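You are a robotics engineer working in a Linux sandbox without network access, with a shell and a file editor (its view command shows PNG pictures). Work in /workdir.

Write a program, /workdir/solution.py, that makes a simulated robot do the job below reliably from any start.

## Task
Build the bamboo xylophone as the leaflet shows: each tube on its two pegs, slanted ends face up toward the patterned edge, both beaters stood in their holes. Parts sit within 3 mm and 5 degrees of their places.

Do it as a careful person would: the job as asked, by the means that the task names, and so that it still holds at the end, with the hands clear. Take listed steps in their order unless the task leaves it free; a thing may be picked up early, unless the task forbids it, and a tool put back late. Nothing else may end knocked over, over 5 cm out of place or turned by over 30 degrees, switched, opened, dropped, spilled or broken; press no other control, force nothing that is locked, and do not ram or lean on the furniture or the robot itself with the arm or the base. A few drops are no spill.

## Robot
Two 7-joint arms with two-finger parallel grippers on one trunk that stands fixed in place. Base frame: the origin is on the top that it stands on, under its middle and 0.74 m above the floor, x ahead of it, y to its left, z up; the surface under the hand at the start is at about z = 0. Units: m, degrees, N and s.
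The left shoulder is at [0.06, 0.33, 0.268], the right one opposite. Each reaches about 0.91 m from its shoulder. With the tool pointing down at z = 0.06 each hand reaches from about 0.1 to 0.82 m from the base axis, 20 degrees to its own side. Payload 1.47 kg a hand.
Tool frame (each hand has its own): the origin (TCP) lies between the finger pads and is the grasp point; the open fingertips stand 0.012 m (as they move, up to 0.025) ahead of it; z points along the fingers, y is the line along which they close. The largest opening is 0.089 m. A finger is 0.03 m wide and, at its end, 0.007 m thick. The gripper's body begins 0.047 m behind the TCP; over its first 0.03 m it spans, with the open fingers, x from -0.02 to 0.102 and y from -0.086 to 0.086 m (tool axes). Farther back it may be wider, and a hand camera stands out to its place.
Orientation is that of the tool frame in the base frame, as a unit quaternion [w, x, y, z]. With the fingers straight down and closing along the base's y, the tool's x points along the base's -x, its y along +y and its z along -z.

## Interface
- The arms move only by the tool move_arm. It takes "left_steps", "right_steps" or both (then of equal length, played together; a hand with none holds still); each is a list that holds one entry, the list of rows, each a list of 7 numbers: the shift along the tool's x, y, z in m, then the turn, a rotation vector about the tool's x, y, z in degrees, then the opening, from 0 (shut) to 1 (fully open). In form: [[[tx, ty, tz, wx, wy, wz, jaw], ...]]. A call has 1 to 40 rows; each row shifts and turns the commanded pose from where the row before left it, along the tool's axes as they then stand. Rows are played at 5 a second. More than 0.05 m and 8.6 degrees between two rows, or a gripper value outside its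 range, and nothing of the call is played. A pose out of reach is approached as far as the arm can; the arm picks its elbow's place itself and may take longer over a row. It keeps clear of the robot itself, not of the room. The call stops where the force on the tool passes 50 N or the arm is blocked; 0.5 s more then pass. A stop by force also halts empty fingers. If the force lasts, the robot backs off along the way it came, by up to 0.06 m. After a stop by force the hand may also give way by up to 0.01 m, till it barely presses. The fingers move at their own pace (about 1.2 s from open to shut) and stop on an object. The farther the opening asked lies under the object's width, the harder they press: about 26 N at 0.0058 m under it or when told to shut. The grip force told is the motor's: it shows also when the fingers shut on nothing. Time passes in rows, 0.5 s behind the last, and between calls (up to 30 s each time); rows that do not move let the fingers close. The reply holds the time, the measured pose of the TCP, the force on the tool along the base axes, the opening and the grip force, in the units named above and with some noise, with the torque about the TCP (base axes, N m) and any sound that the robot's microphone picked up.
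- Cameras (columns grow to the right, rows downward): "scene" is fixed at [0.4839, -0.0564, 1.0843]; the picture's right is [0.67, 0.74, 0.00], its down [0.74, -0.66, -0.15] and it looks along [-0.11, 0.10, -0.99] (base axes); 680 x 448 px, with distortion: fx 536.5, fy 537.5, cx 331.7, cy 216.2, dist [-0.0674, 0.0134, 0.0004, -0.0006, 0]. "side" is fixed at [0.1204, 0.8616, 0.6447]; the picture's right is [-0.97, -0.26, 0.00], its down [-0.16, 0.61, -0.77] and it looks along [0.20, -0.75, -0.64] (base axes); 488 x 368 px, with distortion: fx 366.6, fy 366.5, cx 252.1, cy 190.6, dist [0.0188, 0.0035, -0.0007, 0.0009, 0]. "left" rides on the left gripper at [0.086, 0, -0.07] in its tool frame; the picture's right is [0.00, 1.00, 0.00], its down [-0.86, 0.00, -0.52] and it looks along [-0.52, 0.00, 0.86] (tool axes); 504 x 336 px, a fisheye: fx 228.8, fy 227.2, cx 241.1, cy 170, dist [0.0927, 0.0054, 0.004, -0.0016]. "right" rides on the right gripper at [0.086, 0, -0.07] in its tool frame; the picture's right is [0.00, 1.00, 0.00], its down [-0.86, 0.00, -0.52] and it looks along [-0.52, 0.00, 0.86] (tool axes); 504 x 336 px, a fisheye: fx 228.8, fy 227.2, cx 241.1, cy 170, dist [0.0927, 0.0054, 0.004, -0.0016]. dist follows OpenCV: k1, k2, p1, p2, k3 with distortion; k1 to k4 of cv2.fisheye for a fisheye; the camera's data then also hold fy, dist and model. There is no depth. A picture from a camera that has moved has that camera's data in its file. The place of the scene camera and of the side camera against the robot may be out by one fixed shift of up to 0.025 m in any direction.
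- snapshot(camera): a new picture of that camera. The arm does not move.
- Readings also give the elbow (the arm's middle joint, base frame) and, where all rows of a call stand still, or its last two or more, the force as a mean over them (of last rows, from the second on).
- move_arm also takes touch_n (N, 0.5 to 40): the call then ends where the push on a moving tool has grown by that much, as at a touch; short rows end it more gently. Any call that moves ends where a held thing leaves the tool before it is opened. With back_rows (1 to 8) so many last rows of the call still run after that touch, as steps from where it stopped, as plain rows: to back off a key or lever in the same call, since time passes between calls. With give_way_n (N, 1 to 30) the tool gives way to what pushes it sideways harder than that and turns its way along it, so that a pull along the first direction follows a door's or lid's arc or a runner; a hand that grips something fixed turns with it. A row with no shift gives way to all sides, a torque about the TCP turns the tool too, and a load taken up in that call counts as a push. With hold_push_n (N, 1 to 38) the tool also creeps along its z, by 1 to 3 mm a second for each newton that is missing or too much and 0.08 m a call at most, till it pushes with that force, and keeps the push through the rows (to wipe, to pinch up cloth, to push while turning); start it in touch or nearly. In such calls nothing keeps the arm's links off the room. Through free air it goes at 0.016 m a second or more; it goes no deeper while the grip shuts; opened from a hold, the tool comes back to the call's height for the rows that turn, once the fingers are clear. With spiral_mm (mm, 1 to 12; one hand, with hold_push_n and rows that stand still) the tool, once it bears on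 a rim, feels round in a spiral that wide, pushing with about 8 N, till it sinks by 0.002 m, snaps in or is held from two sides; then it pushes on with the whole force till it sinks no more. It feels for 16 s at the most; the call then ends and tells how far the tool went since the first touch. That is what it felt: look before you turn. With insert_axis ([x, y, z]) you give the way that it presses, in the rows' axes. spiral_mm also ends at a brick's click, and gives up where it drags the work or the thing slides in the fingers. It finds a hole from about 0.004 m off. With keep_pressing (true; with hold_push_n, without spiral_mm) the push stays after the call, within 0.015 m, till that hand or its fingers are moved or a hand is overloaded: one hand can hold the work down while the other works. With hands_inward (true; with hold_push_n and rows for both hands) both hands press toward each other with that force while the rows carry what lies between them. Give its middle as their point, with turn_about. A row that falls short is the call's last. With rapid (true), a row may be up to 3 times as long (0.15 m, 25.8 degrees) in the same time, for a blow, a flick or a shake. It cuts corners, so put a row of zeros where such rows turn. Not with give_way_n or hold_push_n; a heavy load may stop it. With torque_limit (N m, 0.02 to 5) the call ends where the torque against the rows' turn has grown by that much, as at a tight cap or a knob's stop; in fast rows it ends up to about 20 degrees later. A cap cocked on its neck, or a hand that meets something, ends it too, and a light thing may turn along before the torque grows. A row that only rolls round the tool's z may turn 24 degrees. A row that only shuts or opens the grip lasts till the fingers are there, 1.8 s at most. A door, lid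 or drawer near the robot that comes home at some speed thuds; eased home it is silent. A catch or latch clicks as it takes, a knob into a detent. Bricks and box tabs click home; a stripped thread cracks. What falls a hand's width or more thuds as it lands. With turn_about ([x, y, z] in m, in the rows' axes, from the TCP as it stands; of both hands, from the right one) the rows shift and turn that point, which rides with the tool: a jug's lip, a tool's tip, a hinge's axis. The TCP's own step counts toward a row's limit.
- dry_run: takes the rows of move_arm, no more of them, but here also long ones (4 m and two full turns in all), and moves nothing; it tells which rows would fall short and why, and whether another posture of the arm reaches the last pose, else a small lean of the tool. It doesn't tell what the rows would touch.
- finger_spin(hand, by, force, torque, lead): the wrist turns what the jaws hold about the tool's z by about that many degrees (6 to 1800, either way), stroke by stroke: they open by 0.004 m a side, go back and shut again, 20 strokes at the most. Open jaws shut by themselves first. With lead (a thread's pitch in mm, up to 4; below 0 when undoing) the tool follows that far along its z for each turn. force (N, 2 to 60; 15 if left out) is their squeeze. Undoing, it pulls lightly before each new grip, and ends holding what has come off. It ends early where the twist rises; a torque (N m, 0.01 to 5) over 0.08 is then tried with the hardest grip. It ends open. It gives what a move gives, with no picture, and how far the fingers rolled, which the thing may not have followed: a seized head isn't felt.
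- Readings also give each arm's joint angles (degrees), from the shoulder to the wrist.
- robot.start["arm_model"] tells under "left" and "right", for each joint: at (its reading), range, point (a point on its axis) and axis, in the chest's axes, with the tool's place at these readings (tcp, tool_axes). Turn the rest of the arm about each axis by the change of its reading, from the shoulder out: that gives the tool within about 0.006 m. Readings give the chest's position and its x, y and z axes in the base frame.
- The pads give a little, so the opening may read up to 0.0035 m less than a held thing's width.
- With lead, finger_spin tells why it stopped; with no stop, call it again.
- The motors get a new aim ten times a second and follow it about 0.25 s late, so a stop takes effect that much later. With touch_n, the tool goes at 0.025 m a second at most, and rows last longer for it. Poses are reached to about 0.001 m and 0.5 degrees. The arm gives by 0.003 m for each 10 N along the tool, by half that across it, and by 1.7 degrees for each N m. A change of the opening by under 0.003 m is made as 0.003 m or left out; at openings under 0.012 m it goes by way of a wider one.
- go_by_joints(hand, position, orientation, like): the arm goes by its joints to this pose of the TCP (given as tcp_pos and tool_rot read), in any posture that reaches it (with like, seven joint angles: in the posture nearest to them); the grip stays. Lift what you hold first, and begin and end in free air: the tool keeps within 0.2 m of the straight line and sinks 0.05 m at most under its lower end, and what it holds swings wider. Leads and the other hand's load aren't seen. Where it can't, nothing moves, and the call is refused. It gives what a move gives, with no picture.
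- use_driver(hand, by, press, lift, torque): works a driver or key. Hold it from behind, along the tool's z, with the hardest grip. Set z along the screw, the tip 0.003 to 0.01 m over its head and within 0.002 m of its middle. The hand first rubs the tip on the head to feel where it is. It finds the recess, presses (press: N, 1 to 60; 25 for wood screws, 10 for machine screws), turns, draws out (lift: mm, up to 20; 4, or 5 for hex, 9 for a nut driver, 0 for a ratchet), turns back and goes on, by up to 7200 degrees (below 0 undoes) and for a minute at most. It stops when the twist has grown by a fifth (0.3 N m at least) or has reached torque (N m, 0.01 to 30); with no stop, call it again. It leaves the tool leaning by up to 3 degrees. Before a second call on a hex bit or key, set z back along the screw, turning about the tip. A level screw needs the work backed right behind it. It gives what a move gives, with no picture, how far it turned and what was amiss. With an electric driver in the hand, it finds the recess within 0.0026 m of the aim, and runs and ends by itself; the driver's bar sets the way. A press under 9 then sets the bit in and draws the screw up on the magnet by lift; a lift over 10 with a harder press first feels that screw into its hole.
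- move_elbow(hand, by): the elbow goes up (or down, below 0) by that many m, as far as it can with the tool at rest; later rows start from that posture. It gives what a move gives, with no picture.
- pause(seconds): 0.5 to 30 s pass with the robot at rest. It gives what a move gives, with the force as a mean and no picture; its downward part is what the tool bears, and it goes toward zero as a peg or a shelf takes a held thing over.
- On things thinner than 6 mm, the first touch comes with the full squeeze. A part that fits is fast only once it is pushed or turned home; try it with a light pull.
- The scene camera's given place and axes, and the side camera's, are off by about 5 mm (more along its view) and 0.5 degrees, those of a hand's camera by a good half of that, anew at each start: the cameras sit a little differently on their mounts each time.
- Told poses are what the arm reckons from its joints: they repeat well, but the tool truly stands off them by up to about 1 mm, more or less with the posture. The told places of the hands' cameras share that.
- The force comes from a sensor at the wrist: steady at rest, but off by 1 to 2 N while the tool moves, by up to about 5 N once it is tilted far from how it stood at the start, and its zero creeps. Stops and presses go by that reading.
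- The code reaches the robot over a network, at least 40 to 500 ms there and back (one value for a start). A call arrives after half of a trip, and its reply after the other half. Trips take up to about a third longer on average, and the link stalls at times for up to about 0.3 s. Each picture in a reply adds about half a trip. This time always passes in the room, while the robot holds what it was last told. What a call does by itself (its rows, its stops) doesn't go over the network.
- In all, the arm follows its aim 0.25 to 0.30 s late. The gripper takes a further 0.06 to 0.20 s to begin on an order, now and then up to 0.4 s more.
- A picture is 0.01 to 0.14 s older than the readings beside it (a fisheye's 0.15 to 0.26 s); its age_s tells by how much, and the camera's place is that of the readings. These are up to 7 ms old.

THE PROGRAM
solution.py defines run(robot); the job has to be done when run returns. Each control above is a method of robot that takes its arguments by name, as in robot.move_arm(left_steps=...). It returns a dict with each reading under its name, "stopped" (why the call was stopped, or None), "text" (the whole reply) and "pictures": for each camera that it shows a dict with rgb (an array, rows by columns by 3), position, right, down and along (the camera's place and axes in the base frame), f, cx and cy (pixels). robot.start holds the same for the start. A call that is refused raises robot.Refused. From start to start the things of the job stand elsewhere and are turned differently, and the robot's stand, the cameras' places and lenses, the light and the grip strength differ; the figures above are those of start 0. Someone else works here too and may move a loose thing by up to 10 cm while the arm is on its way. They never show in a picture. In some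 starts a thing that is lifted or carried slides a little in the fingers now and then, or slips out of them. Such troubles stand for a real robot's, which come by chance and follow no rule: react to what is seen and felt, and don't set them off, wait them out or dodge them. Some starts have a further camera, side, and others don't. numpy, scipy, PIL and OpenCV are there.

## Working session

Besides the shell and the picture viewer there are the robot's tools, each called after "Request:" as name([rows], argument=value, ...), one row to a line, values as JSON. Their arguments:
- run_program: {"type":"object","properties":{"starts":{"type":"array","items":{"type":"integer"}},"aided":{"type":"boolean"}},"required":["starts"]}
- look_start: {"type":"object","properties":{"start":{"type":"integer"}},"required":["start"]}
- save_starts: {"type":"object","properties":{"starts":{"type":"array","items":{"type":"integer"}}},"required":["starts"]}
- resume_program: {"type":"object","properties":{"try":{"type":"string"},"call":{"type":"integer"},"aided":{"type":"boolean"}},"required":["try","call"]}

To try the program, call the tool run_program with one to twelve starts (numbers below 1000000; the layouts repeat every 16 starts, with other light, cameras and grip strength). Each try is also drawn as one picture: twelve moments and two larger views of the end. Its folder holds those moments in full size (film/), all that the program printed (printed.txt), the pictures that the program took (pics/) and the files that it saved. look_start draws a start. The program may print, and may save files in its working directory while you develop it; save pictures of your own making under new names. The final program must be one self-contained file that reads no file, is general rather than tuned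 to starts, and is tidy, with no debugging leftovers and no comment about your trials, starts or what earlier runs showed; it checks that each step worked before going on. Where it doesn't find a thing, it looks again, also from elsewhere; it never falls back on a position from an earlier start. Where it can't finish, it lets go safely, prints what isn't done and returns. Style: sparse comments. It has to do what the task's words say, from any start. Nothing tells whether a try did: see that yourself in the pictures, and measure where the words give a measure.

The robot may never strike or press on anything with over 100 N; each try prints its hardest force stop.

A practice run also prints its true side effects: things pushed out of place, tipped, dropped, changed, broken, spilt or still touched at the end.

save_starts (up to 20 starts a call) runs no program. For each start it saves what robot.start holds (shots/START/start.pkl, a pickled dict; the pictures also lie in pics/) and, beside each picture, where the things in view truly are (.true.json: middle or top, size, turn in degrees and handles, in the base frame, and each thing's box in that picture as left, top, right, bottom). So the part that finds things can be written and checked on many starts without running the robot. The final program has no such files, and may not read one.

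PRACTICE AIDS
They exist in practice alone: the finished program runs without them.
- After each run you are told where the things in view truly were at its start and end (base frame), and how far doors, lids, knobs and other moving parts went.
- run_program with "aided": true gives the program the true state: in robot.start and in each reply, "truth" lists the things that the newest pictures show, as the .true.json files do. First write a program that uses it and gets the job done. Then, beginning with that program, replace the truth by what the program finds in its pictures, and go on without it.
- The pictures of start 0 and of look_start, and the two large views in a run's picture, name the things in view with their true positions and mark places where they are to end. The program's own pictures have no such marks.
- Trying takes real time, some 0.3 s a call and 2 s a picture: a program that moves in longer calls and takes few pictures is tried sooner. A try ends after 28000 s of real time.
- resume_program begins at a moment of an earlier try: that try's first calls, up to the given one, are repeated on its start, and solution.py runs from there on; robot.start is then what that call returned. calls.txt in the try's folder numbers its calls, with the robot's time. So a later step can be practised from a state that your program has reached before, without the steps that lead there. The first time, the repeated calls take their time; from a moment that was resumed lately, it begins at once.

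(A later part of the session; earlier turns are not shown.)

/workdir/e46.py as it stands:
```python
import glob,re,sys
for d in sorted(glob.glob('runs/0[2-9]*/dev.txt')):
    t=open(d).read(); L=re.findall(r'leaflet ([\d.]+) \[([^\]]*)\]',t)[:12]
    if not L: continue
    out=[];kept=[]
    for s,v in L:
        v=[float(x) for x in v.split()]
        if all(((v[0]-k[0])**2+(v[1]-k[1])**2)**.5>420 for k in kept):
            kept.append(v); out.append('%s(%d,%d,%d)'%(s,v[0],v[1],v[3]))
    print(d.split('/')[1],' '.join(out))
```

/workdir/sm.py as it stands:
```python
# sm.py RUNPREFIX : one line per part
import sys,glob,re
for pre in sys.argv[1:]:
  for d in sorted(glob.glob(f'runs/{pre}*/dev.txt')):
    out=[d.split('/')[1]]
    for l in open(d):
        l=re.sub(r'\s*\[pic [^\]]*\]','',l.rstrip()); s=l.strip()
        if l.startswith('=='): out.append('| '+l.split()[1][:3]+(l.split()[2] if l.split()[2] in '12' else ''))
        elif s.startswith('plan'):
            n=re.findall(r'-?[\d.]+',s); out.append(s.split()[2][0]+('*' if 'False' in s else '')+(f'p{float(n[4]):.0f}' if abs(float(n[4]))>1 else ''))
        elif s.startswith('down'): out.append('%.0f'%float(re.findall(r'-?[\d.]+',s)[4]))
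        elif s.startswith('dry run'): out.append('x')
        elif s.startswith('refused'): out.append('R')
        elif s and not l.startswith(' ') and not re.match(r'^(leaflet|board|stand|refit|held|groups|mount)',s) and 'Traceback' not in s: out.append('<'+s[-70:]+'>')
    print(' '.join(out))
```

Request:
run_program(starts=[42,40,51,52,53,54,55,56,57,58,59,60])

```text
start 42: the program ran to its end; ended at 948 s after 612 calls; force stops 1, the hardest at 53 N; side effects: none; picture: runs/040_start42/film.png
truly, at the start (base frame, m): xylophone board middle [0.456, -0.213, 0.009], turned -175.0 degrees; trestle middle [0.269, -0.531, 0.07], turned -111.0 degrees; beater middle [0.315, -0.415, 0.063], turned -111.0 degrees; trestle middle [0.314, -0.548, 0.07], turned -111.0 degrees; beater middle [0.359, -0.432, 0.063], turned -111.0 degrees; pink banded bamboo tube middle [0.176, 0.056, 0.009], turned -138.0 degrees; purple banded bamboo tube middle [0.221, -0.337, 0.009], turned 95.0 degrees; blue banded bamboo tube middle [0.158, -0.122, 0.009], turned 1.0 degrees; teal banded bamboo tube middle [0.186, 0.201, 0.009], turned -139.0 degrees; green banded bamboo tube middle [0.052, -0.497, 0.009], turned -163.0 degrees; yellow banded bamboo tube middle [0.417, -0.061, 0.009], turned 86.0 degrees; orange banded bamboo tube middle [0.343, 0.073, 0.009], turned -97.0 degrees; red banded bamboo tube middle [0.348, 0.013, 0.009], turned -92.0 degrees; xylophone leaflet middle [0.559, 0.18, 0.133], turned -90.0 degrees; grooved post middle [0.715, -0.025, 0.073], turned 90.0 degrees; grooved post middle [0.715, 0.015, 0.073], turned 90.0 degrees
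truly, at the end (base frame, m): xylophone board middle [0.456, -0.213, 0.009], turned -175.0 degrees; trestle middle [0.452, -0.174, 0.07], turned 178.0 degrees; beater middle [0.581, -0.177, 0.063], turned -86.0 degrees; trestle middle [0.458, -0.253, 0.07], turned -169.0 degrees; beater middle [0.585, -0.228, 0.063], turned -85.0 degrees; pink banded bamboo tube middle [0.554, -0.206, 0.066], turned -176.0 degrees; purple banded bamboo tube middle [0.526, -0.208, 0.074], turned -175.0 degrees; blue banded bamboo tube middle [0.499, -0.21, 0.082], turned -175.0 degrees; teal banded bamboo tube middle [0.471, -0.212, 0.09], turned -175.0 degrees; green banded bamboo tube middle [0.443, -0.215, 0.098], turned -175.0 degrees; yellow banded bamboo tube middle [0.415, -0.218, 0.106], turned -175.0 degrees; orange banded bamboo tube middle [0.387, -0.22, 0.114], turned -175.0 degrees; red banded bamboo tube middle [0.359, -0.222, 0.122], turned -175.0 degrees
the beater 2 leans
the beater 2 leans
The xylophone is built.
cpu 73 pics 134

start 40: the program ran to its end; ended at 1243 s after 902 calls; force stops 0; side effects: none; picture: runs/040_start40/film.png
truly, at the start (base frame, m): xylophone board middle [0.42, 0.11, 0.009], turned 91.0 degrees; trestle middle [0.365, -0.261, 0.07], turned -88.0 degrees; beater middle [0.363, -0.137, 0.063], turned -88.0 degrees; trestle middle [0.413, -0.26, 0.07], turned -88.0 degrees; beater middle [0.411, -0.135, 0.063], turned -88.0 degrees; pink banded bamboo tube middle [0.197, 0.474, 0.009], turned 74.0 degrees; purple banded bamboo tube middle [0.219, -0.046, 0.009], turned -3.0 degrees; blue banded bamboo tube middle [0.295, 0.311, 0.009], turned -110.0 degrees; teal banded bamboo tube middle [0.312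, 0.533, 0.009], turned -93.0 degrees; green banded bamboo tube middle [0.192, -0.194, 0.009], turned -68.0 degrees; yellow banded bamboo tube middle [0.147, 0.174, 0.009], turned 33.0 degrees; orange banded bamboo tube middle [0.346, 0.608, 0.009], turned 75.0 degrees; red banded bamboo tube middle [0.319, 0.385, 0.009], turned -99.0 degrees; lantern leaflet middle [0.551, -0.28, 0.133], turned 90.0 degrees; trestle stand middle [0.389, -0.247, 0.009], turned -88.0 degrees; grooved post middle [0.715, 0.275, 0.073], turned 90.0 degrees
truly, at the end (base frame, m): xylophone board middle [0.42, 0.111, 0.009], turned 91.0 degrees; trestle middle [0.46, 0.113, 0.07], turned 84.0 degrees; beater middle [0.447, -0.017, 0.063], turned -8.0 degrees; trestle middle [0.38, 0.111, 0.07], turned 97.0 degrees; beater middle [0.396, -0.017, 0.063], turned -90.0 degrees; pink banded bamboo tube middle [0.421, 0.013, 0.066], turned 91.0 degrees; purple banded bamboo tube middle [0.42, 0.041, 0.074], turned 91.0 degrees; blue banded bamboo tube middle [0.42, 0.068, 0.082], turned 91.0 degrees; teal banded bamboo tube middle [0.421, 0.097, 0.09], turned 91.0 degrees; green banded bamboo tube middle [0.419, 0.124, 0.098], turned 91.0 degrees; yellow banded bamboo tube middle [0.42, 0.152, 0.106], turned 91.0 degrees; orange banded bamboo tube middle [0.419, 0.18, 0.114], turned 91.0 degrees; red banded bamboo tube middle [0.42, 0.209, 0.122], turned 91.0 degrees
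there is no way to carry the beater 2; looking again
there is no way to carry the beater 2; looking again
the beater 2 does not go into its seat
the beater 2 leans
the beater 2 leans
The xylophone is built.
cpu 112 pics 212

start 51: the program ran to its end; ended at 853 s after 600 calls; force stops 0; side effects: none; picture: runs/040_start51/film.png
truly, at the start (base frame, m): xylophone board middle [0.257, 0.079, 0.009], turned 164.0 degrees; trestle middle [0.329, -0.235, 0.07], turned -88.0 degrees; beater middle [0.326, -0.111, 0.063], turned -88.0 degrees; trestle middle [0.377, -0.234, 0.07], turned -88.0 degrees; beater middle [0.374, -0.109, 0.063], turned -88.0 degrees; pink banded bamboo tube middle [0.387, 0.403, 0.009], turned -75.0 degrees; purple banded bamboo tube middle [0.102, -0.178, 0.009], turned 27.0 degrees; blue banded bamboo tube middle [0.517, 0.078, 0.009], turned -124.0 degrees; teal banded bamboo tube middle [0.203, 0.577, 0.009], turned 109.0 degrees; green banded bamboo tube middle [0.275, -0.21, 0.009], turned 177.0 degrees; yellow banded bamboo tube middle [0.338, 0.311, 0.009], turned -111.0 degrees; orange banded bamboo tube middle [0.268, 0.459, 0.009], turned -90.0 degrees; red banded bamboo tube middle [0.246, 0.509, 0.009], turned -92.0 degrees; trestle stand middle [0.353, -0.221, 0.009], turned -88.0 degrees; lantern leaflet middle [0.551, -0.28, 0.133], turned 90.0 degrees; xylophone leaflet middle [0.569, 0.467, 0.133], turned -89.0 degrees
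truly, at the end (base frame, m): xylophone board middle [0.26, 0.078, 0.009], turned 165.0 degrees; trestle middle [0.269, 0.116, 0.07], turned 158.0 degrees; beater middle [0.376, 0.021, 0.063], turned -59.0 degrees; trestle middle [0.248, 0.04, 0.07], turned 171.0 degrees; beater middle [0.389, 0.069, 0.063], turned -61.0 degrees; pink banded bamboo tube middle [0.355, 0.052, 0.066], turned 165.0 degrees; purple banded bamboo tube middle [0.328, 0.059, 0.074], turned 165.0 degrees; blue banded bamboo tube middle [0.301, 0.066, 0.082], turned 165.0 degrees; teal banded bamboo tube middle [0.274, 0.074, 0.09], turned 164.0 degrees; green banded bamboo tube middle [0.247, 0.081, 0.098], turned 164.0 degrees; yellow banded bamboo tube middle [0.22, 0.089, 0.106], turned 165.0 degrees; orange banded bamboo tube middle [0.193, 0.096, 0.114], turned 165.0 degrees; red banded bamboo tube middle [0.166, 0.103, 0.122], turned 165.0 degrees
the pink tube is not where it was; looking again
The xylophone is built.
cpu 84 pics 136

start 52: the program ran to its end; ended at 1035 s after 704 calls; force stops 1, the hardest at 50 N; side effects: none; picture: runs/040_start52/film.png
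truly, at the start (base frame, m): xylophone board middle [0.439, -0.217, 0.009], turned -21.0 degrees; trestle middle [0.345, -0.519, 0.07], turned -90.0 degrees; beater middle [0.346, -0.394, 0.063], turned -90.0 degrees; trestle middle [0.393, -0.519, 0.07], turned -90.0 degrees; beater middle [0.394, -0.394, 0.063], turned -90.0 degrees; pink banded bamboo tube middle [0.314, 0.089, 0.009], turned -96.0 degrees; purple banded bamboo tube middle [0.114, -0.481, 0.009], turned 107.0 degrees; blue banded bamboo tube middle [0.169, -0.171, 0.009], turned -81.0 degrees; teal banded bamboo tube middle [0.132, 0.115, 0.009], turned 77.0 degrees; green banded bamboo tube middle [0.201, -0.62, 0.009], turned -162.0 degrees; yellow banded bamboo tube middle [0.139, -0.09, 0.009], turned 69.0 degrees; orange banded bamboo tube middle [0.232, 0.315, 0.009], turned 123.0 degrees; red banded bamboo tube middle [0.194, 0.018, 0.009], turned 97.0 degrees; xylophone leaflet middle [0.556, 0.161, 0.133], turned -88.0 degrees; grooved post middle [0.715, -0.025, 0.073], turned 90.0 degrees; grooved post middle [0.715, 0.015, 0.073], turned 90.0 degrees
truly, at the end (base frame, m): xylophone board middle [0.439, -0.217, 0.009], turned -21.0 degrees; trestle middle [0.455, -0.18, 0.07], turned -14.0 degrees; beater middle [0.329, -0.148, 0.063], turned -2.0 degrees; trestle middle [0.427, -0.255, 0.07], turned -28.0 degrees; beater middle [0.311, -0.196, 0.063], turned -66.0 degrees; pink banded bamboo tube middle [0.348, -0.182, 0.066], turned -21.0 degrees; purple banded bamboo tube middle [0.374, -0.192, 0.074], turned -21.0 degrees; blue banded bamboo tube middle [0.4, -0.201, 0.082], turned -21.0 degrees; teal banded bamboo tube middle [0.426, -0.212, 0.09], turned -21.0 degrees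; green banded bamboo tube middle [0.453, -0.221, 0.098], turned -21.0 degrees; yellow banded bamboo tube middle [0.479, -0.233, 0.106], turned -21.0 degrees; orange banded bamboo tube middle [0.504, -0.241, 0.114], turned -21.0 degrees; red banded bamboo tube middle [0.532, -0.251, 0.122], turned -21.0 degrees
the beater 2 leans
the beater 2 leans
the beater 2 leans
The xylophone is built.
cpu 85 pics 156

start 53: the program ran to its end; ended at 1043 s after 668 calls; force stops 0; side effects: none; picture: runs/040_start53/film.png
truly, at the start (base frame, m): xylophone board middle [0.434, -0.011, 0.009], turned 174.0 degrees; trestle middle [0.311, -0.285, 0.07], turned -111.0 degrees; beater middle [0.357, -0.17, 0.063], turned -111.0 degrees; trestle middle [0.356, -0.303, 0.07], turned -111.0 degrees; beater middle [0.402, -0.187, 0.063], turned -111.0 degrees; pink banded bamboo tube middle [0.29, 0.327, 0.009], turned -98.0 degrees; purple banded bamboo tube middle [0.105, -0.234, 0.009], turned -71.0 degrees; blue banded bamboo tube middle [0.328, 0.221, 0.009], turned -91.0 degrees; teal banded bamboo tube middle [0.274, 0.45, 0.009], turned -102.0 degrees; green banded bamboo tube middle [0.128, -0.029, 0.009], turned 138.0 degrees; yellow banded bamboo tube middle [0.237, 0.16, 0.009], turned -107.0 degrees; orange banded bamboo tube middle [0.311, 0.391, 0.009], turned -90.0 degrees; red banded bamboo tube middle [0.335, 0.277, 0.009], turned -90.0 degrees; trestle stand middle [0.339, -0.281, 0.009], turned -111.0 degrees; lantern leaflet middle [0.551, -0.38, 0.133], turned 90.0 degrees; grooved post middle [0.715, 0.175, 0.073], turned 90.0 degrees
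truly, at the end (base frame, m): xylophone board middle [0.435, -0.011, 0.009], turned 174.0 degrees; trestle middle [0.438, 0.028, 0.07], turned 167.0 degrees; beater middle [0.563, -0.001, 0.063], turned -97.0 degrees; trestle middle [0.429, -0.051, 0.07], turned -180.0 degrees; beater middle [0.56, -0.049, 0.063], turned 173.0 degrees; pink banded bamboo tube middle [0.533, -0.023, 0.066], turned 174.0 degrees; purple banded bamboo tube middle [0.504, -0.02, 0.074], turned 173.0 degrees; blue banded bamboo tube middle [0.477, -0.017, 0.082], turned 174.0 degrees; teal banded bamboo tube middle [0.449, -0.013, 0.09], turned 174.0 degrees; green banded bamboo tube middle [0.422, -0.01, 0.098], turned 173.0 degrees; yellow banded bamboo tube middle [0.394, -0.006, 0.106], turned 174.0 degrees; orange banded bamboo tube middle [0.366, -0.004, 0.114], turned 173.0 degrees; red banded bamboo tube middle [0.338, -0.001, 0.122], turned 174.0 degrees
there is no way to carry the purple tube; looking again
the purple tube is not where it was; looking again
The xylophone is built.
cpu 99 pics 146

start 54: the program ran to its end; ended at 844 s after 575 calls; force stops 0; side effects: none; picture: runs/040_start54/film.png
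truly, at the start (base frame, m): xylophone board middle [0.377, 0.101, 0.009], turned -82.0 degrees; trestle middle [0.356, -0.26, 0.07], turned -84.0 degrees; beater middle [0.344, -0.136, 0.063], turned -84.0 degrees; trestle middle [0.404, -0.255, 0.07], turned -84.0 degrees; beater middle [0.392, -0.131, 0.063], turned -84.0 degrees; pink banded bamboo tube middle [0.209, 0.291, 0.009], turned -54.0 degrees; purple banded bamboo tube middle [0.194, -0.027, 0.009], turned 24.0 degrees; blue banded bamboo tube middle [0.539, 0.035, 0.009], turned 158.0 degrees; teal banded bamboo tube middle [0.198, 0.568, 0.009], turned -62.0 degrees; green banded bamboo tube middle [0.113, -0.175, 0.009], turned 101.0 degrees; yellow banded bamboo tube middle [0.168, 0.137, 0.009], turned 11.0 degrees; orange banded bamboo tube middle [0.355, 0.449, 0.009], turned -74.0 degrees; red banded bamboo tube middle [0.284, 0.37, 0.009], turned -87.0 degrees; lantern leaflet middle [0.551, -0.28, 0.133], turned 90.0 degrees; trestle stand middle [0.378, -0.244, 0.009], turned -84.0 degrees; xylophone leaflet middle [0.559, 0.48, 0.133], turned -90.0 degrees
truly, at the end (base frame, m): xylophone board middle [0.377, 0.101, 0.009], turned -82.0 degrees; trestle middle [0.338, 0.094, 0.07], turned -89.0 degrees; beater middle [0.383, 0.231, 0.063], turned -37.0 degrees; trestle middle [0.416, 0.105, 0.07], turned -75.0 degrees; beater middle [0.333, 0.223, 0.063], turned -35.0 degrees; pink banded bamboo tube middle [0.364, 0.198, 0.066], turned -82.0 degrees; purple banded bamboo tube middle [0.368, 0.171, 0.074], turned -82.0 degrees; blue banded bamboo tube middle [0.371, 0.142, 0.082], turned -82.0 degrees; teal banded bamboo tube middle [0.374, 0.114, 0.09], turned -82.0 degrees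; green banded bamboo tube middle [0.379, 0.087, 0.098], turned -82.0 degrees; yellow banded bamboo tube middle [0.383, 0.059, 0.106], turned -82.0 degrees; orange banded bamboo tube middle [0.387, 0.032, 0.114], turned -82.0 degrees; red banded bamboo tube middle [0.391, 0.004, 0.122], turned -82.0 degrees
the beater 1 leans
The xylophone is built.
cpu 78 pics 126

start 55: the program ran to its end; ended at 815 s after 512 calls; force stops 0; side effects: none; picture: runs/040_start55/film.png
truly, at the start (base frame, m): xylophone board middle [0.405, 0.033, 0.009], turned 174.0 degrees; trestle middle [0.33, -0.287, 0.07], turned -101.0 degrees; beater middle [0.354, -0.165, 0.063], turned -101.0 degrees; trestle middle [0.377, -0.296, 0.07], turned -101.0 degrees; beater middle [0.401, -0.174, 0.063], turned -101.0 degrees; pink banded bamboo tube middle [0.16, 0.2, 0.009], turned -63.0 degrees; purple banded bamboo tube middle [0.205, -0.241, 0.009], turned 180.0 degrees; blue banded bamboo tube middle [0.327, 0.195, 0.009], turned 75.0 degrees; teal banded bamboo tube middle [0.259, 0.438, 0.009], turned -97.0 degrees; green banded bamboo tube middle [0.186, -0.019, 0.009], turned 32.0 degrees; yellow banded bamboo tube middle [0.346, 0.261, 0.009], turned -89.0 degrees; orange banded bamboo tube middle [0.165, 0.532, 0.009], turned 100.0 degrees; red banded bamboo tube middle [0.318, 0.37, 0.009], turned -79.0 degrees; lantern leaflet middle [0.551, -0.33, 0.133], turned 90.0 degrees; trestle stand middle [0.356, -0.278, 0.009], turned -101.0 degrees; xylophone leaflet middle [0.558, 0.381, 0.133], turned -93.0 degrees
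truly, at the end (base frame, m): xylophone board middle [0.405, 0.033, 0.009], turned 174.0 degrees; trestle middle [0.408, 0.072, 0.07], turned 167.0 degrees; beater middle [0.53, -0.005, 0.063], turned -96.0 degrees; trestle middle [0.4, -0.007, 0.07], turned -179.0 degrees; beater middle [0.535, 0.045, 0.063], turned -51.0 degrees; pink banded bamboo tube middle [0.504, 0.022, 0.066], turned 174.0 degrees; purple banded bamboo tube middle [0.475, 0.024, 0.074], turned 174.0 degrees; blue banded bamboo tube middle [0.448, 0.028, 0.082], turned 174.0 degrees; teal banded bamboo tube middle [0.42, 0.03, 0.09], turned 174.0 degrees; green banded bamboo tube middle [0.392, 0.034, 0.098], turned 174.0 degrees; yellow banded bamboo tube middle [0.364, 0.035, 0.106], turned 174.0 degrees; orange banded bamboo tube middle [0.336, 0.039, 0.114], turned 174.0 degrees; red banded bamboo tube middle [0.308, 0.042, 0.122], turned 174.0 degrees
The xylophone is built.
cpu 73 pics 112

start 56: the program ran to its end; ended at 952 s after 626 calls; force stops 0; side effects: none; picture: runs/040_start56/film.png
truly, at the start (base frame, m): xylophone board middle [0.42, 0.11, 0.009], turned 91.0 degrees; trestle middle [0.365, -0.261, 0.07], turned -88.0 degrees; beater middle [0.363, -0.137, 0.063], turned -88.0 degrees; trestle middle [0.413, -0.26, 0.07], turned -88.0 degrees; beater middle [0.411, -0.135, 0.063], turned -88.0 degrees; pink banded bamboo tube middle [0.197, 0.474, 0.009], turned 74.0 degrees; purple banded bamboo tube middle [0.219, -0.046, 0.009], turned -3.0 degrees; blue banded bamboo tube middle [0.295, 0.311, 0.009], turned -110.0 degrees; teal banded bamboo tube middle [0.312, 0.533, 0.009], turned -93.0 degrees; green banded bamboo tube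 middle [0.192, -0.194, 0.009], turned -68.0 degrees; yellow banded bamboo tube middle [0.147, 0.174, 0.009], turned 33.0 degrees; orange banded bamboo tube middle [0.346, 0.608, 0.009], turned 75.0 degrees; red banded bamboo tube middle [0.319, 0.385, 0.009], turned -99.0 degrees; lantern leaflet middle [0.551, -0.28, 0.133], turned 90.0 degrees; grooved post middle [0.715, 0.275, 0.073], turned 90.0 degrees; xylophone leaflet middle [0.559, 0.48, 0.133], turned -90.0 degrees
truly, at the end (base frame, m): xylophone board middle [0.421, 0.11, 0.009], turned 91.0 degrees; trestle middle [0.461, 0.112, 0.07], turned 84.0 degrees; beater middle [0.449, -0.017, 0.063], turned -88.0 degrees; trestle middle [0.381, 0.11, 0.07], turned 98.0 degrees; beater middle [0.398, -0.018, 0.063], turned -89.0 degrees; pink banded bamboo tube middle [0.423, 0.012, 0.066], turned 91.0 degrees; purple banded bamboo tube middle [0.423, 0.04, 0.074], turned 91.0 degrees; blue banded bamboo tube middle [0.422, 0.068, 0.082], turned 91.0 degrees; teal banded bamboo tube middle [0.421, 0.095, 0.09], turned 91.0 degrees; green banded bamboo tube middle [0.421, 0.123, 0.098], turned 91.0 degrees; yellow banded bamboo tube middle [0.421, 0.152, 0.106], turned 91.0 degrees; orange banded bamboo tube middle [0.421, 0.18, 0.114], turned 91.0 degrees; red banded bamboo tube middle [0.42, 0.207, 0.122], turned 91.0 degrees
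the pink tube is not where it was; looking again
The xylophone is built.
cpu 89 pics 141

start 57: the program ran to its end; ended at 1055 s after 653 calls; force stops 0; side effects: none; picture: runs/040_start57/film.png
truly, at the start (base frame, m): xylophone board middle [0.452, -0.009, 0.009], turned 0.0 degrees; trestle middle [0.342, -0.331, 0.07], turned -94.0 degrees; beater middle [0.353, -0.207, 0.063], turned -94.0 degrees; trestle middle [0.39, -0.335, 0.07], turned -94.0 degrees; beater middle [0.401, -0.211, 0.063], turned -94.0 degrees; pink banded bamboo tube middle [0.312, 0.53, 0.009], turned -77.0 degrees; purple banded bamboo tube middle [0.216, -0.314, 0.009], turned -98.0 degrees; blue banded bamboo tube middle [0.244, 0.11, 0.009], turned -90.0 degrees; teal banded bamboo tube middle [0.252, 0.411, 0.009], turned -170.0 degrees; green banded bamboo tube middle [0.159, -0.155, 0.009], turned 0.0 degrees; yellow banded bamboo tube middle [0.209, -0.009, 0.009], turned 174.0 degrees; orange banded bamboo tube middle [0.264, 0.293, 0.009], turned -84.0 degrees; red banded bamboo tube middle [0.204, 0.231, 0.009], turned -98.0 degrees; lantern leaflet middle [0.551, -0.38, 0.133], turned 90.0 degrees; trestle stand middle [0.367, -0.32, 0.009], turned -94.0 degrees; grooved post middle [0.715, 0.175, 0.073], turned 90.0 degrees
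truly, at the end (base frame, m): xylophone board middle [0.452, -0.009, 0.009], turned 0.0 degrees; trestle middle [0.454, 0.031, 0.07], turned 6.0 degrees; beater middle [0.324, 0.016, 0.063], turned -45.0 degrees; trestle middle [0.453, -0.049, 0.07], turned -7.0 degrees; beater middle [0.325, -0.034, 0.063], turned -90.0 degrees; pink banded bamboo tube middle [0.355, -0.008, 0.066], turned 0.0 degrees; purple banded bamboo tube middle [0.383, -0.008, 0.074], turned -1.0 degrees; blue banded bamboo tube middle [0.411, -0.009, 0.082], turned -1.0 degrees; teal banded bamboo tube middle [0.438, -0.009, 0.09], turned -1.0 degrees; green banded bamboo tube middle [0.466, -0.01, 0.098], turned -1.0 degrees; yellow banded bamboo tube middle [0.494, -0.009, 0.106], turned 0.0 degrees; orange banded bamboo tube middle [0.522, -0.01, 0.114], turned 0.0 degrees; red banded bamboo tube middle [0.55, -0.01, 0.122], turned -1.0 degrees
the pink tube is not where it was; looking again
the beater 1 leans
the beater 1 leans
The xylophone is built.
cpu 91 pics 143

start 58: the program ran to its end; ended at 1083 s after 711 calls; force stops 1, the hardest at 50 N; side effects: gift box leaflet was pushed out of place; picture: runs/040_start58/film.png
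truly, at the start (base frame, m): xylophone board middle [0.455, -0.213, 0.009], turned -175.0 degrees; trestle middle [0.269, -0.531, 0.07], turned -111.0 degrees; beater middle [0.314, -0.415, 0.063], turned -111.0 degrees; trestle middle [0.314, -0.548, 0.07], turned -111.0 degrees; beater middle [0.359, -0.432, 0.063], turned -111.0 degrees; pink banded bamboo tube middle [0.176, 0.056, 0.009], turned -138.0 degrees; purple banded bamboo tube middle [0.22, -0.337, 0.009], turned 95.0 degrees; blue banded bamboo tube middle [0.158, -0.122, 0.009], turned 1.0 degrees; teal banded bamboo tube middle [0.186, 0.2, 0.009], turned -139.0 degrees; green banded bamboo tube middle [0.052, -0.497, 0.009], turned -163.0 degrees; yellow banded bamboo tube middle [0.417, -0.061, 0.009], turned 86.0 degrees; orange banded bamboo tube middle [0.343, 0.073, 0.009], turned -97.0 degrees; red banded bamboo tube middle [0.348, 0.013, 0.009], turned -92.0 degrees; grooved post middle [0.715, -0.025, 0.073], turned 90.0 degrees; xylophone leaflet middle [0.559, 0.18, 0.133], turned -90.0 degrees; grooved post middle [0.715, 0.015, 0.073], turned 90.0 degrees
truly, at the end (base frame, m): xylophone board middle [0.456, -0.214, 0.009], turned -175.0 degrees; trestle middle [0.458, -0.254, 0.07], turned -168.0 degrees; beater middle [0.582, -0.177, 0.063], turned -86.0 degrees; trestle middle [0.452, -0.174, 0.07], turned 178.0 degrees; beater middle [0.585, -0.228, 0.063], turned -87.0 degrees; pink banded bamboo tube middle [0.555, -0.205, 0.066], turned -175.0 degrees; purple banded bamboo tube middle [0.527, -0.208, 0.074], turned -175.0 degrees; blue banded bamboo tube middle [0.499, -0.21, 0.082], turned -175.0 degrees; teal banded bamboo tube middle [0.471, -0.213, 0.09], turned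 -175.0 degrees; green banded bamboo tube middle [0.443, -0.216, 0.098], turned -175.0 degrees; yellow banded bamboo tube middle [0.415, -0.218, 0.106], turned -175.0 degrees; orange banded bamboo tube middle [0.387, -0.22, 0.114], turned -175.0 degrees; red banded bamboo tube middle [0.359, -0.223, 0.122], turned -175.0 degrees
the beater 1 leans
the beater 1 leans
the beater 2 leans
The xylophone is built.
cpu 92 pics 160

start 59: the program ran to its end; ended at 815 s after 583 calls; force stops 0; side effects: none; picture: runs/040_start59/film.png
truly, at the start (base frame, m): xylophone board middle [0.341, 0.082, 0.009], turned -93.0 degrees; trestle middle [0.329, -0.261, 0.07], turned -89.0 degrees; beater middle [0.328, -0.137, 0.063], turned -89.0 degrees; trestle middle [0.377, -0.26, 0.07], turned -89.0 degrees; beater middle [0.376, -0.136, 0.063], turned -89.0 degrees; pink banded bamboo tube middle [0.391, 0.4, 0.009], turned -73.0 degrees; purple banded bamboo tube middle [0.212, -0.229, 0.009], turned 79.0 degrees; blue banded bamboo tube middle [0.543, 0.11, 0.009], turned -162.0 degrees; teal banded bamboo tube middle [0.35, 0.53, 0.009], turned -167.0 degrees; green banded bamboo tube middle [0.169, -0.077, 0.009], turned -21.0 degrees; yellow banded bamboo tube middle [0.169, 0.119, 0.009], turned -148.0 degrees; orange banded bamboo tube middle [0.285, 0.273, 0.009], turned 91.0 degrees; red banded bamboo tube middle [0.229, 0.329, 0.009], turned -101.0 degrees; lantern leaflet middle [0.551, -0.28, 0.133], turned 90.0 degrees; trestle stand middle [0.352, -0.247, 0.009], turned -89.0 degrees; grooved post middle [0.715, 0.275, 0.073], turned 90.0 degrees
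truly, at the end (base frame, m): xylophone board middle [0.341, 0.082, 0.009], turned -93.0 degrees; trestle middle [0.302, 0.083, 0.07], turned -100.0 degrees; beater middle [0.373, 0.207, 0.063], turned -48.0 degrees; trestle middle [0.381, 0.079, 0.07], turned -86.0 degrees; beater middle [0.322, 0.211, 0.063], turned -48.0 degrees; pink banded bamboo tube middle [0.346, 0.181, 0.066], turned -93.0 degrees; purple banded bamboo tube middle [0.345, 0.152, 0.074], turned -93.0 degrees; blue banded bamboo tube middle [0.344, 0.124, 0.082], turned -93.0 degrees; teal banded bamboo tube middle [0.343, 0.097, 0.09], turned -93.0 degrees; green banded bamboo tube middle [0.341, 0.069, 0.098], turned -93.0 degrees; yellow banded bamboo tube middle [0.339, 0.041, 0.106], turned -93.0 degrees; orange banded bamboo tube middle [0.338, 0.012, 0.114], turned -93.0 degrees; red banded bamboo tube middle [0.337, -0.016, 0.122], turned -93.0 degrees
the teal tube is not where it was; looking again
The xylophone is built.
cpu 85 pics 130

start 60: the program ran to its end; ended at 941 s after 605 calls; force stops 0; side effects: none; picture: runs/040_start60/film.png
truly, at the start (base frame, m): xylophone board middle [0.454, 0.092, 0.009], turned -164.0 degrees; trestle middle [0.334, -0.221, 0.07], turned -97.0 degrees; beater middle [0.35, -0.097, 0.063], turned -97.0 degrees; trestle middle [0.382, -0.227, 0.07], turned -97.0 degrees; beater middle [0.398, -0.103, 0.063], turned -97.0 degrees; pink banded bamboo tube middle [0.244, 0.331, 0.009], turned 110.0 degrees; purple banded bamboo tube middle [0.146, 0.016, 0.009], turned -52.0 degrees; blue banded bamboo tube middle [0.2, 0.183, 0.009], turned -29.0 degrees; teal banded bamboo tube middle [0.301, 0.566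, 0.009], turned -128.0 degrees; green banded bamboo tube middle [0.137, -0.14, 0.009], turned -58.0 degrees; yellow banded bamboo tube middle [0.352, 0.252, 0.009], turned -95.0 degrees; orange banded bamboo tube middle [0.272, 0.472, 0.009], turned -90.0 degrees; red banded bamboo tube middle [0.289, 0.414, 0.009], turned 76.0 degrees; grooved post middle [0.715, 0.275, 0.073], turned 90.0 degrees; xylophone leaflet middle [0.559, 0.477, 0.133], turned -93.0 degrees; grooved post middle [0.715, 0.315, 0.073], turned 90.0 degrees
truly, at the end (base frame, m): xylophone board middle [0.454, 0.093, 0.009], turned -164.0 degrees; trestle middle [0.442, 0.13, 0.07], turned -170.0 degrees; beater middle [0.583, 0.104, 0.063], turned -74.0 degrees; trestle middle [0.464, 0.054, 0.07], turned -157.0 degrees; beater middle [0.569, 0.152, 0.063], turned 16.0 degrees; pink banded bamboo tube middle [0.549, 0.121, 0.066], turned -164.0 degrees; purple banded bamboo tube middle [0.522, 0.113, 0.074], turned -164.0 degrees; blue banded bamboo tube middle [0.495, 0.104, 0.082], turned -164.0 degrees; teal banded bamboo tube middle [0.468, 0.097, 0.09], turned -164.0 degrees; green banded bamboo tube middle [0.441, 0.089, 0.098], turned -164.0 degrees; yellow banded bamboo tube middle [0.414, 0.081, 0.106], turned -164.0 degrees; orange banded bamboo tube middle [0.388, 0.073, 0.114], turned -164.0 degrees; red banded bamboo tube middle [0.361, 0.065, 0.122], turned -164.0 degrees
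the red tube is not where it was; looking again
the beater 2 leans
The xylophone is built.
cpu 87 pics 134
```

```bash
cd /workdir && python3 sm.py 040 | cut -c1-330; python3 e46.py | grep ^040 | cut -c1-200; grep -n "   off \|no planned way\|refused" runs/040_start*/dev.txt | sed -E 's/(   \[pic [0-9]+ c[0-9]+ t=[0-9]+\])+/\1/' | cut -c1-330
```

```text
040_start40 | tre1 r 1 | tre2 r 10 0 | pin lp15 1 | pur l 1 | blu r x r x lp15 -0 | tea l 0 | gre l 0 | yel r 0 | ora l 0 | red l 0 | bea1 l 0 | bea2 l <there is no way to carry the beater 2; looking again> 14 13 -0 | bea2 l <there is no way to carry the beater 2; looking again> 14 14 14 14 14 14 14 14 14 14 14 14 <the beater 2 
040_start42 | tre1 r 1 | tre2 r 0 | pin r -0 | pur lp15 x rp30 1 | blu l 1 | tea r R R rp15 -0 | gre rp30 20 20 -0 | yel l -0 | ora l 0 | red l 0 | bea1 r 0 | bea2 r -0 <the beater 2 leans> | bea2 r 0 <the beater 2 leans> | bea2 r 0 <The xylophone is built.>
040_start51 | tre1 r 1 | tre2 r 0 | pin lp-15 <the pink tube is not where it was; looking again> | pin | pin l -1 | pur lp-15 1 | blu l -0 | tea l -0 | gre l -0 | yel l 16 -0 | ora lp15 4 | red l 14 16 -0 | bea1 l 1 | bea2 l 0 <The xylophone is built.>
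040_start52 | tre1 r 0 | tre2 r 1 | pin r -1 | pur rp30 1 | blu l -0 | tea r -0 | gre r -0 | yel l -0 | ora r R R r* x r* | ora r 0 | red r 0 | bea1 r 1 | bea2 r -0 <the beater 2 leans> | bea2 r 13 15 15 14 0 <the beater 2 leans> | bea2 r 15 0 <the beater 2 leans> | bea2 r 1 <The xylophone is built.>
040_start53 | tre1 r 1 | tre2 l 11 11 -0 | pin r x rp-15 x l -0 | pur lp15 <there is no way to carry the purple tube; looking again> | pur l*p30 <the purple tube is not where it was; looking again> x x x x x x x x | pur x x | pur lp15 0 | blu l -0 | tea l 1 | gre l 0 | yel r -0 | ora l 0 | red r 0 | bea1 r 13 -1 | bea2 r 0 <The 
040_start54 | tre1 r 0 | tre2 r 0 | pin rp15 x lp30 20 20 -0 | pur l 0 | blu l 0 | tea l 0 | gre l 0 | yel r 0 | ora l 1 | red r x lp15 1 | bea1 l 0 <the beater 1 leans> | bea1 l -0 | bea2 l -0 <The xylophone is built.>
040_start55 | tre1 r 1 | tre2 l 0 | pin r -0 | pur l 0 | blu l 0 | tea lp15 -0 | gre l 0 | yel r 0 | ora lp15 -0 | red l -0 | bea1 l 0 | bea2 l 0 <The xylophone is built.>
040_start56 | tre1 r 1 | tre2 r 4 | pin lp30 <the pink tube is not where it was; looking again> | pin l 1 | pur l 1 | blu r x rp15 x rp-15 1 | tea l 1 | gre l 1 | yel r 0 | ora l 0 | red l 0 | bea1 lp15 13 13 13 14 14 -1 | bea2 l 1 <The xylophone is built.>
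040_start57 | tre1 r 0 | tre2 r 1 | pin l <the pink tube is not where it was; looking again> | pin | pin lp15 -1 | pur lp15 x lp15 -0 | blu l 0 | tea rp-15 x lp30 1 | gre l 1 | yel l 0 | ora r 0 | red r 1 | bea1 r -0 <the beater 1 leans> | bea1 r -0 <the beater 1 leans> | bea1 r -0 | bea2 r -0 <The xylophone is built.>
040_start58 | tre1 r -0 | tre2 r 13 13 13 13 13 1 | pin r -0 | pur lp15 x l x rp15 1 | blu l 1 | tea r R R rp15 19 -0 | gre rp30 20 19 -1 | yel l 0 | ora l -0 | red l 0 | bea1 r 0 <the beater 1 leans> | bea1 r -0 <the beater 1 leans> | bea1 r 1 | bea2 r -1 <the beater 2 leans> | bea2 r 0 <The xylophone is built.>
040_start59 | tre1 r 1 | tre2 l 0 | pin lp-15 0 | pur l -0 | blu l -0 | tea l <the teal tube is not where it was; looking again> | tea | tea l -0 | gre l 0 | yel r 0 | ora r 20 0 | red rp15 -0 | bea1 r 0 | bea2 r -0 <The xylophone is built.>
040_start60 | tre1 r 1 | tre2 r 0 | pin r x lp-15 -0 | pur r 0 | blu r -0 | tea l 0 | gre l -1 | yel l -0 | ora l -0 | red lp15 <the red tube is not where it was; looking again> | red l 0 | bea1 l -0 | bea2 l 0 <the beater 2 leans> | bea2 l 0 <The xylophone is built.>
040_start40 0.85(558,478,-90) 0.74(549,-278,90) 0.42(545,909,88)
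040_start42 0.87(557,181,-90) 0.79(550,-579,90) 0.51(548,619,88)
040_start51 0.79(561,460,-89) 0.71(551,-280,89) 0.48(549,911,89) 0.33(169,-594,-179)
040_start52 0.78(558,158,-87) 0.66(553,-580,89) 0.49(547,620,89)
040_start53 0.79(555,375,-91) 0.74(552,-380,89) 0.44(560,820,90) 0.34(206,-699,-178)
040_start54 0.81(563,476,-89) 0.64(547,-284,88) 0.46(554,920,90)
040_start55 0.89(558,380,-93) 0.7(549,-327,89) 0.5(551,864,89)
040_start56 0.88(560,476,-90) 0.7(549,-283,89) 0.43(547,914,89)
040_start57 0.87(562,380,-91) 0.75(547,-383,89) 0.46(555,819,90)
040_start58 0.8(549,-584,90) 0.79(557,177,-89) 0.45(551,614,89)
040_start59 0.77(557,476,-90) 0.7(550,-281,89) 0.42(542,905,87) 0(325,90,87)
040_start60 0.82(560,474,-92) 0.79(549,-282,89) 0.43(551,919,88)
runs/040_start40/dev.txt:160:   off [ 1.28  1.72 -0.   -0.    0.    0.11] None
runs/040_start42/dev.txt:127:   no planned way up
runs/040_start42/dev.txt:128:   off [  0.81  -0.58 152.4    0.16  -0.01  -0.16] None
runs/040_start42/dev.txt:129:   refused [185.73 200.34 370.   -49.3   -0.08 180.  ] [ 76.64  15.13   0.06  74.5   -0.08  90.42 126.  ] it found no way there; nothing moved
runs/040_start42/dev.txt:130:   refused [185.73 200.34 370.   -49.3   -0.08 180.  ] [ 76.64  15.13   0.06  74.5   -0.08  90.42 126.  ] it found no way there; nothing moved
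runs/040_start42/dev.txt:132:   no planned way up
runs/040_start42/dev.txt:133:   off [ 12.53  42.1  107.05  -0.53  -2.16   0.3 ] None
runs/040_start42/dev.txt:232:   off [-0.57 -1.66  0.99 -0.    0.39 -0.42] None
runs/040_start42/dev.txt:253:   off [-1.94 -0.39  0.51  0.    0.   -0.  ] None
runs/040_start51/dev.txt:112:   off [-1.76  1.39  0.32 -0.    0.07  0.09] None
runs/040_start52/dev.txt:185:   no planned way up
runs/040_start52/dev.txt:186:   off [ -1.96   1.23 172.59   0.    -0.32  -0.06] None
runs/040_start52/dev.txt:187:   refused [205.13 210.87 370.    33.13   0.03 180.  ] [74.34 18.8   0.85 69.37 -0.25 91.85 42.  ] it found no way there; nothing moved
runs/040_start52/dev.txt:188:   refused [205.13 210.87 370.    33.13   0.03 180.  ] [74.34 18.8   0.85 69.37 -0.25 91.85 42.  ] it found no way there; nothing moved
runs/040_start52/dev.txt:192:   no planned way up
runs/040_start52/dev.txt:193:   off [  8.35 -45.39  80.63  -0.62   0.17  -0.02] None
runs/040_start53/dev.txt:112:   off [-0.09  2.18 -0.19 -0.   -0.01  0.16] None
runs/040_start56/dev.txt:43:   off [ 1.48  0.88  1.2  -0.   -0.16  0.01] None
runs/040_start56/dev.txt:66:   off [ 1.53  1.18  1.55 -0.   -0.17  0.15] None
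runs/040_start56/dev.txt:367:   off [-1.82 -0.57  0.77  0.15  0.38 -0.23] None
runs/040_start58/dev.txt:164:   off [ 0.34 -2.18 -0.32 -0.16  0.   -0.02] None
runs/040_start58/dev.txt:185:   no planned way up
runs/040_start58/dev.txt:186:   off [  2.26  -0.04 155.8    0.16   0.17   0.16] None
runs/040_start58/dev.txt:187:   refused [185.65 200.69 370.   -49.18  -0.13 180.  ] [ 76.27  15.24   0.57  74.34  -0.25  90.49 126.  ] it found no way there; nothing moved
runs/040_start58/dev.txt:188:   refused [185.65 200.69 370.   -49.18  -0.13 180.  ] [ 76.27  15.24   0.57  74.34  -0.25  90.49 126.  ] it found no way there; nothing moved
runs/040_start58/dev.txt:190:   no planned way up
runs/040_start58/dev.txt:191:   off [-24.31  30.02  88.99  -0.18   0.05  -0.06] None
runs/040_start59/dev.txt:67:   off [ 0.6  -2.    0.01  0.    0.   -0.  ] None
runs/040_start59/dev.txt:289:   off [-0.73 -1.86  1.05  0.23 -0.05 -0.21] None
runs/040_start60/dev.txt:330:   off [-1.68 -1.49  0.08  0.01  0.44  0.07] None
```

View /workdir/runs/040_start58/film.png

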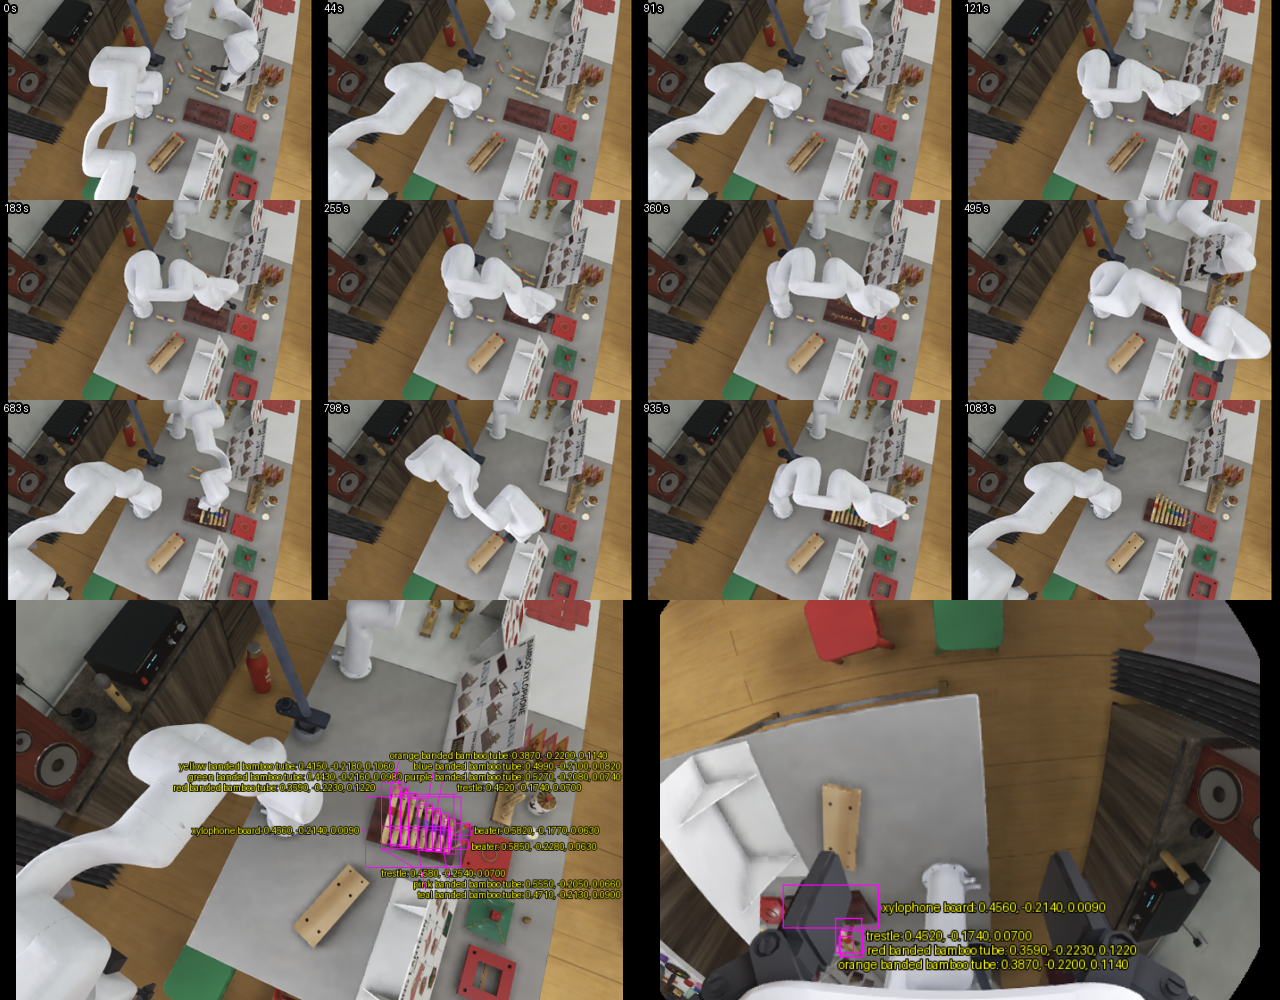

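```bash
cd /workdir && sed -n 160,200p runs/040_start58/dev.txt | sed -E 's/(   \[pic [0-9]+ c[0-9]+ t=[0-9]+\])+/\1/' | cut -c1-260; grep -n "" runs/040_start58/calls.txt | awk -F: '$1>=285 && $1<=335' | cut -c1-160; grep -c "no planned way up" runs/03[59]_*/dev.txt | grep -v ":0"; grep -c "refused" runs/0[23]*/dev.txt | grep -v ":0"
```

```text
   check purple tube [-0.   -1.16  1.1   0.05 -0.88 -0.17] [0.88 0.85 0.93] [1.16 0.09 1.1 ]
== blue tube 424.5 379.9
   options 72 38
   plan True left [  0.   -0.   19.3  -0.    0.  180. ] 1.09 [ 71.68  -2.55   5.95  96.48   0.27  86.02 -11.  ] [ 63.83  54.68 -25.12  53.76  19.69  74.21 137.99] height 0.19
   off [ 0.34 -2.18 -0.32 -0.16  0.   -0.02] None
   [pic 63 c274 t=442]   check blue tube [-0.08  1.32  0.14 -0.22 -0.51 -1.33] [0.92 0.86 0.93] [1.32 0.11 0.14]
   [pic 64 c277 t=446]   check blue tube [ 0.11 -0.44  0.3  -0.06  0.18 -0.13] [0.91 0.91 0.93] [-0.44 -0.11  0.3 ]
   at pick [ 0.09 -0.29 -0.16 -0.18  0.04  0.24] [0.  0.  0.3]
   gripped 0.018 [0.2 0.1 0.2] [ 0.09 -0.29 -0.16 -0.18 -0.04  0.32]
   [pic 65 c284 t=456]   held [-0.2  -0.34  0.54  0.04  0.    0.29] [0.93 0.86 0.94] 0.018
   [pic 66 c289 t=470]   held [-0.03 -0.01  0.03  0.11  0.11 -0.01] [0.93 0.91 0.94] 0.018
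   base board 4 [-1.07  0.42  1.67  0.09 -0.02 -0.1 ] [0.69 0.6  0.72]
   align [ 0.29  0.59 35.29  0.27  0.21 -0.02]
   [pic 67 c292 t=473]   held [ 0.02 -0.   -0.03  0.01 -0.01 -0.02] [0.93 0.89 0.91] 0.018
   base board 4 [-0.08 -0.2  -0.24  0.02  0.03 -0.01] [0.69 0.51 0.68]
   align [-0.26 -0.75 27.58  0.26  0.23  0.04]
   down 0.0 0.0 [ 0.06 -0.29  0.78] [-0.1 -0.3  0.6] stopped in row 21 (left hand): the force on the tool changed by as much as was a
   [pic 68 c296 t=481]   held [-0.02  0.06  0.06  0.06  0.02  0.9 ] [0.93 0.91 0.93] 0.018
   is at [-0.35 -0.08  0.85  0.31  0.21 -0.86]
   [pic 69 c300 t=486]   base board 5 [ 0.17 -0.02 -0.29 -0.08 -0.01  0.01] [0.76 0.46 0.68]
   base board 0 [ 0.89  0.05 -0.78  0.03 -0.02  0.13] [0.9 0.  0. ]
   check blue tube [-0.6  -0.06 -0.11  0.14 -0.68 -0.18] [0.91 0.67 0.93] [ 0.11 -0.6  -0.12]
== teal tube 431.8 486.0
   options 20 12
   plan True right [ -0.    0.   19.3 180.    0.  180. ] 1.62 [ 76.27  15.24   0.57  74.34  -0.25  90.49 126.  ] [ 44.61  -1.58 -28.71 132.86  -0.66  49.29 101.76] height 0.16
   no planned way up
   off [  2.26  -0.04 155.8    0.16   0.17   0.16] None
   refused [185.65 200.69 370.   -49.18  -0.13 180.  ] [ 76.27  15.24   0.57  74.34  -0.25  90.49 126.  ] it found no way there; nothing moved
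   refused [185.65 200.69 370.   -49.18  -0.13 180.  ] [ 76.27  15.24   0.57  74.34  -0.25  90.49 126.  ] it found no way there; nothing moved
   plan True right [ -6.55   0.    22.32 180.    15.   180.  ] 2.24 [ 68.73   6.23   2.12  89.03  12.92  77.5  118.  ] [ 34.27  -2.56 -25.48 134.43  18.69  49.09  81.88] height 0.17
   no planned way up
   off [-24.31  30.02  88.99  -0.18   0.05  -0.06] None
   [pic 70 c313 t=507]   check teal tube [ 0.34 -0.2  -0.27 -0.07 -0.22  1.33] [0.92 0.91 0.67] [-0.07  0.39 -0.27]
   [pic 71 c316 t=512]   check teal tube [ 0.2   0.03  0.   -0.03 -0.17 -0.21] [0.88 0.91 0.82] [-0.15  0.13  0.  ]
   at pick [ 0.19  0.22  0.23 -0.04  0.04  0.1 ] [-0.6  0.5  0.1]
   gripped 0.018 [-0.6  0.5  0.2] [ 0.33  0.35  0.19 -0.03  0.19  0.04]
   [pic 72 c323 t=521]   held [ 0.59 -0.44 -0.28 -0.04 -0.06 -0.39] [0.89 0.91 0.88] 0.018
   [pic 73 c327 t=529]   held [-0.11  0.14  0.12  0.12  0.12  0.17] [0.85 0.83 0.88] 0.018
   base board 5 [-0.68  0.89 -0.01  0.38 -0.    0.22] [0.78 0.62 0.6 ]
   align [-0.66  0.62 35.82 -0.25 -0.03  0.04]
   [pic 74 c330 t=533]   held [ 0.    0.01  0.02  0.   -0.02 -0.05] [0.8  0.89 0.88] 0.018
285:285 457.2 s dry_run
286:286 466.0 s move_arm
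287:287 468.6 s move_arm
288:288 469.8 s pause
289:289 470.1 s snapshot
290:290 471.7 s move_arm
291:291 473.0 s pause
292:292 473.2 s snapshot
293:293 474.9 s move_arm
294:294 479.9 s move_arm
295:295 481.1 s pause
296:296 481.4 s snapshot
297:297 483.0 s move_arm
298:298 484.8 s move_arm
299:299 486.0 s pause
300:300 486.3 s snapshot
301:301 488.2 s move_arm
302:302 490.1 s go_by_joints
303:303 492.1 s move_arm
304:304 495.1 s go_by_joints
305:305 496.8 s move_arm
306:306 500.6 s go_by_joints
307:307 503.3 s go_by_joints
308:308 503.5 s dry_run
309:309 506.1 s move_arm
310:310 507.3 s pause
311:311 507.6 s snapshot
312:312 510.6 s move_arm
313:313 511.9 s pause
314:314 512.1 s snapshot
315:315 513.9 s move_arm
316:316 515.4 s move_arm
317:317 517.0 s move_arm
318:318 518.8 s move_arm
319:319 519.7 s move_arm
320:320 521.0 s pause
321:321 521.2 s snapshot
322:322 522.0 s dry_run
323:323 528.2 s move_arm
324:324 529.4 s pause
325:325 529.8 s snapshot
326:326 531.5 s move_arm
327:327 532.7 s pause
328:328 532.9 s snapshot
329:329 534.5 s move_arm
330:330 536.4 s move_arm
331:331 537.6 s pause
332:332 537.9 s snapshot
333:333 540.1 s move_arm
334:334 541.4 s pause
335:335 541.6 s snapshot
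runs/035_start36/dev.txt:1
runs/039_start42/dev.txt:1
runs/020_start11/dev.txt:1
runs/025_start20/dev.txt:1
runs/031_start8/dev.txt:1
```

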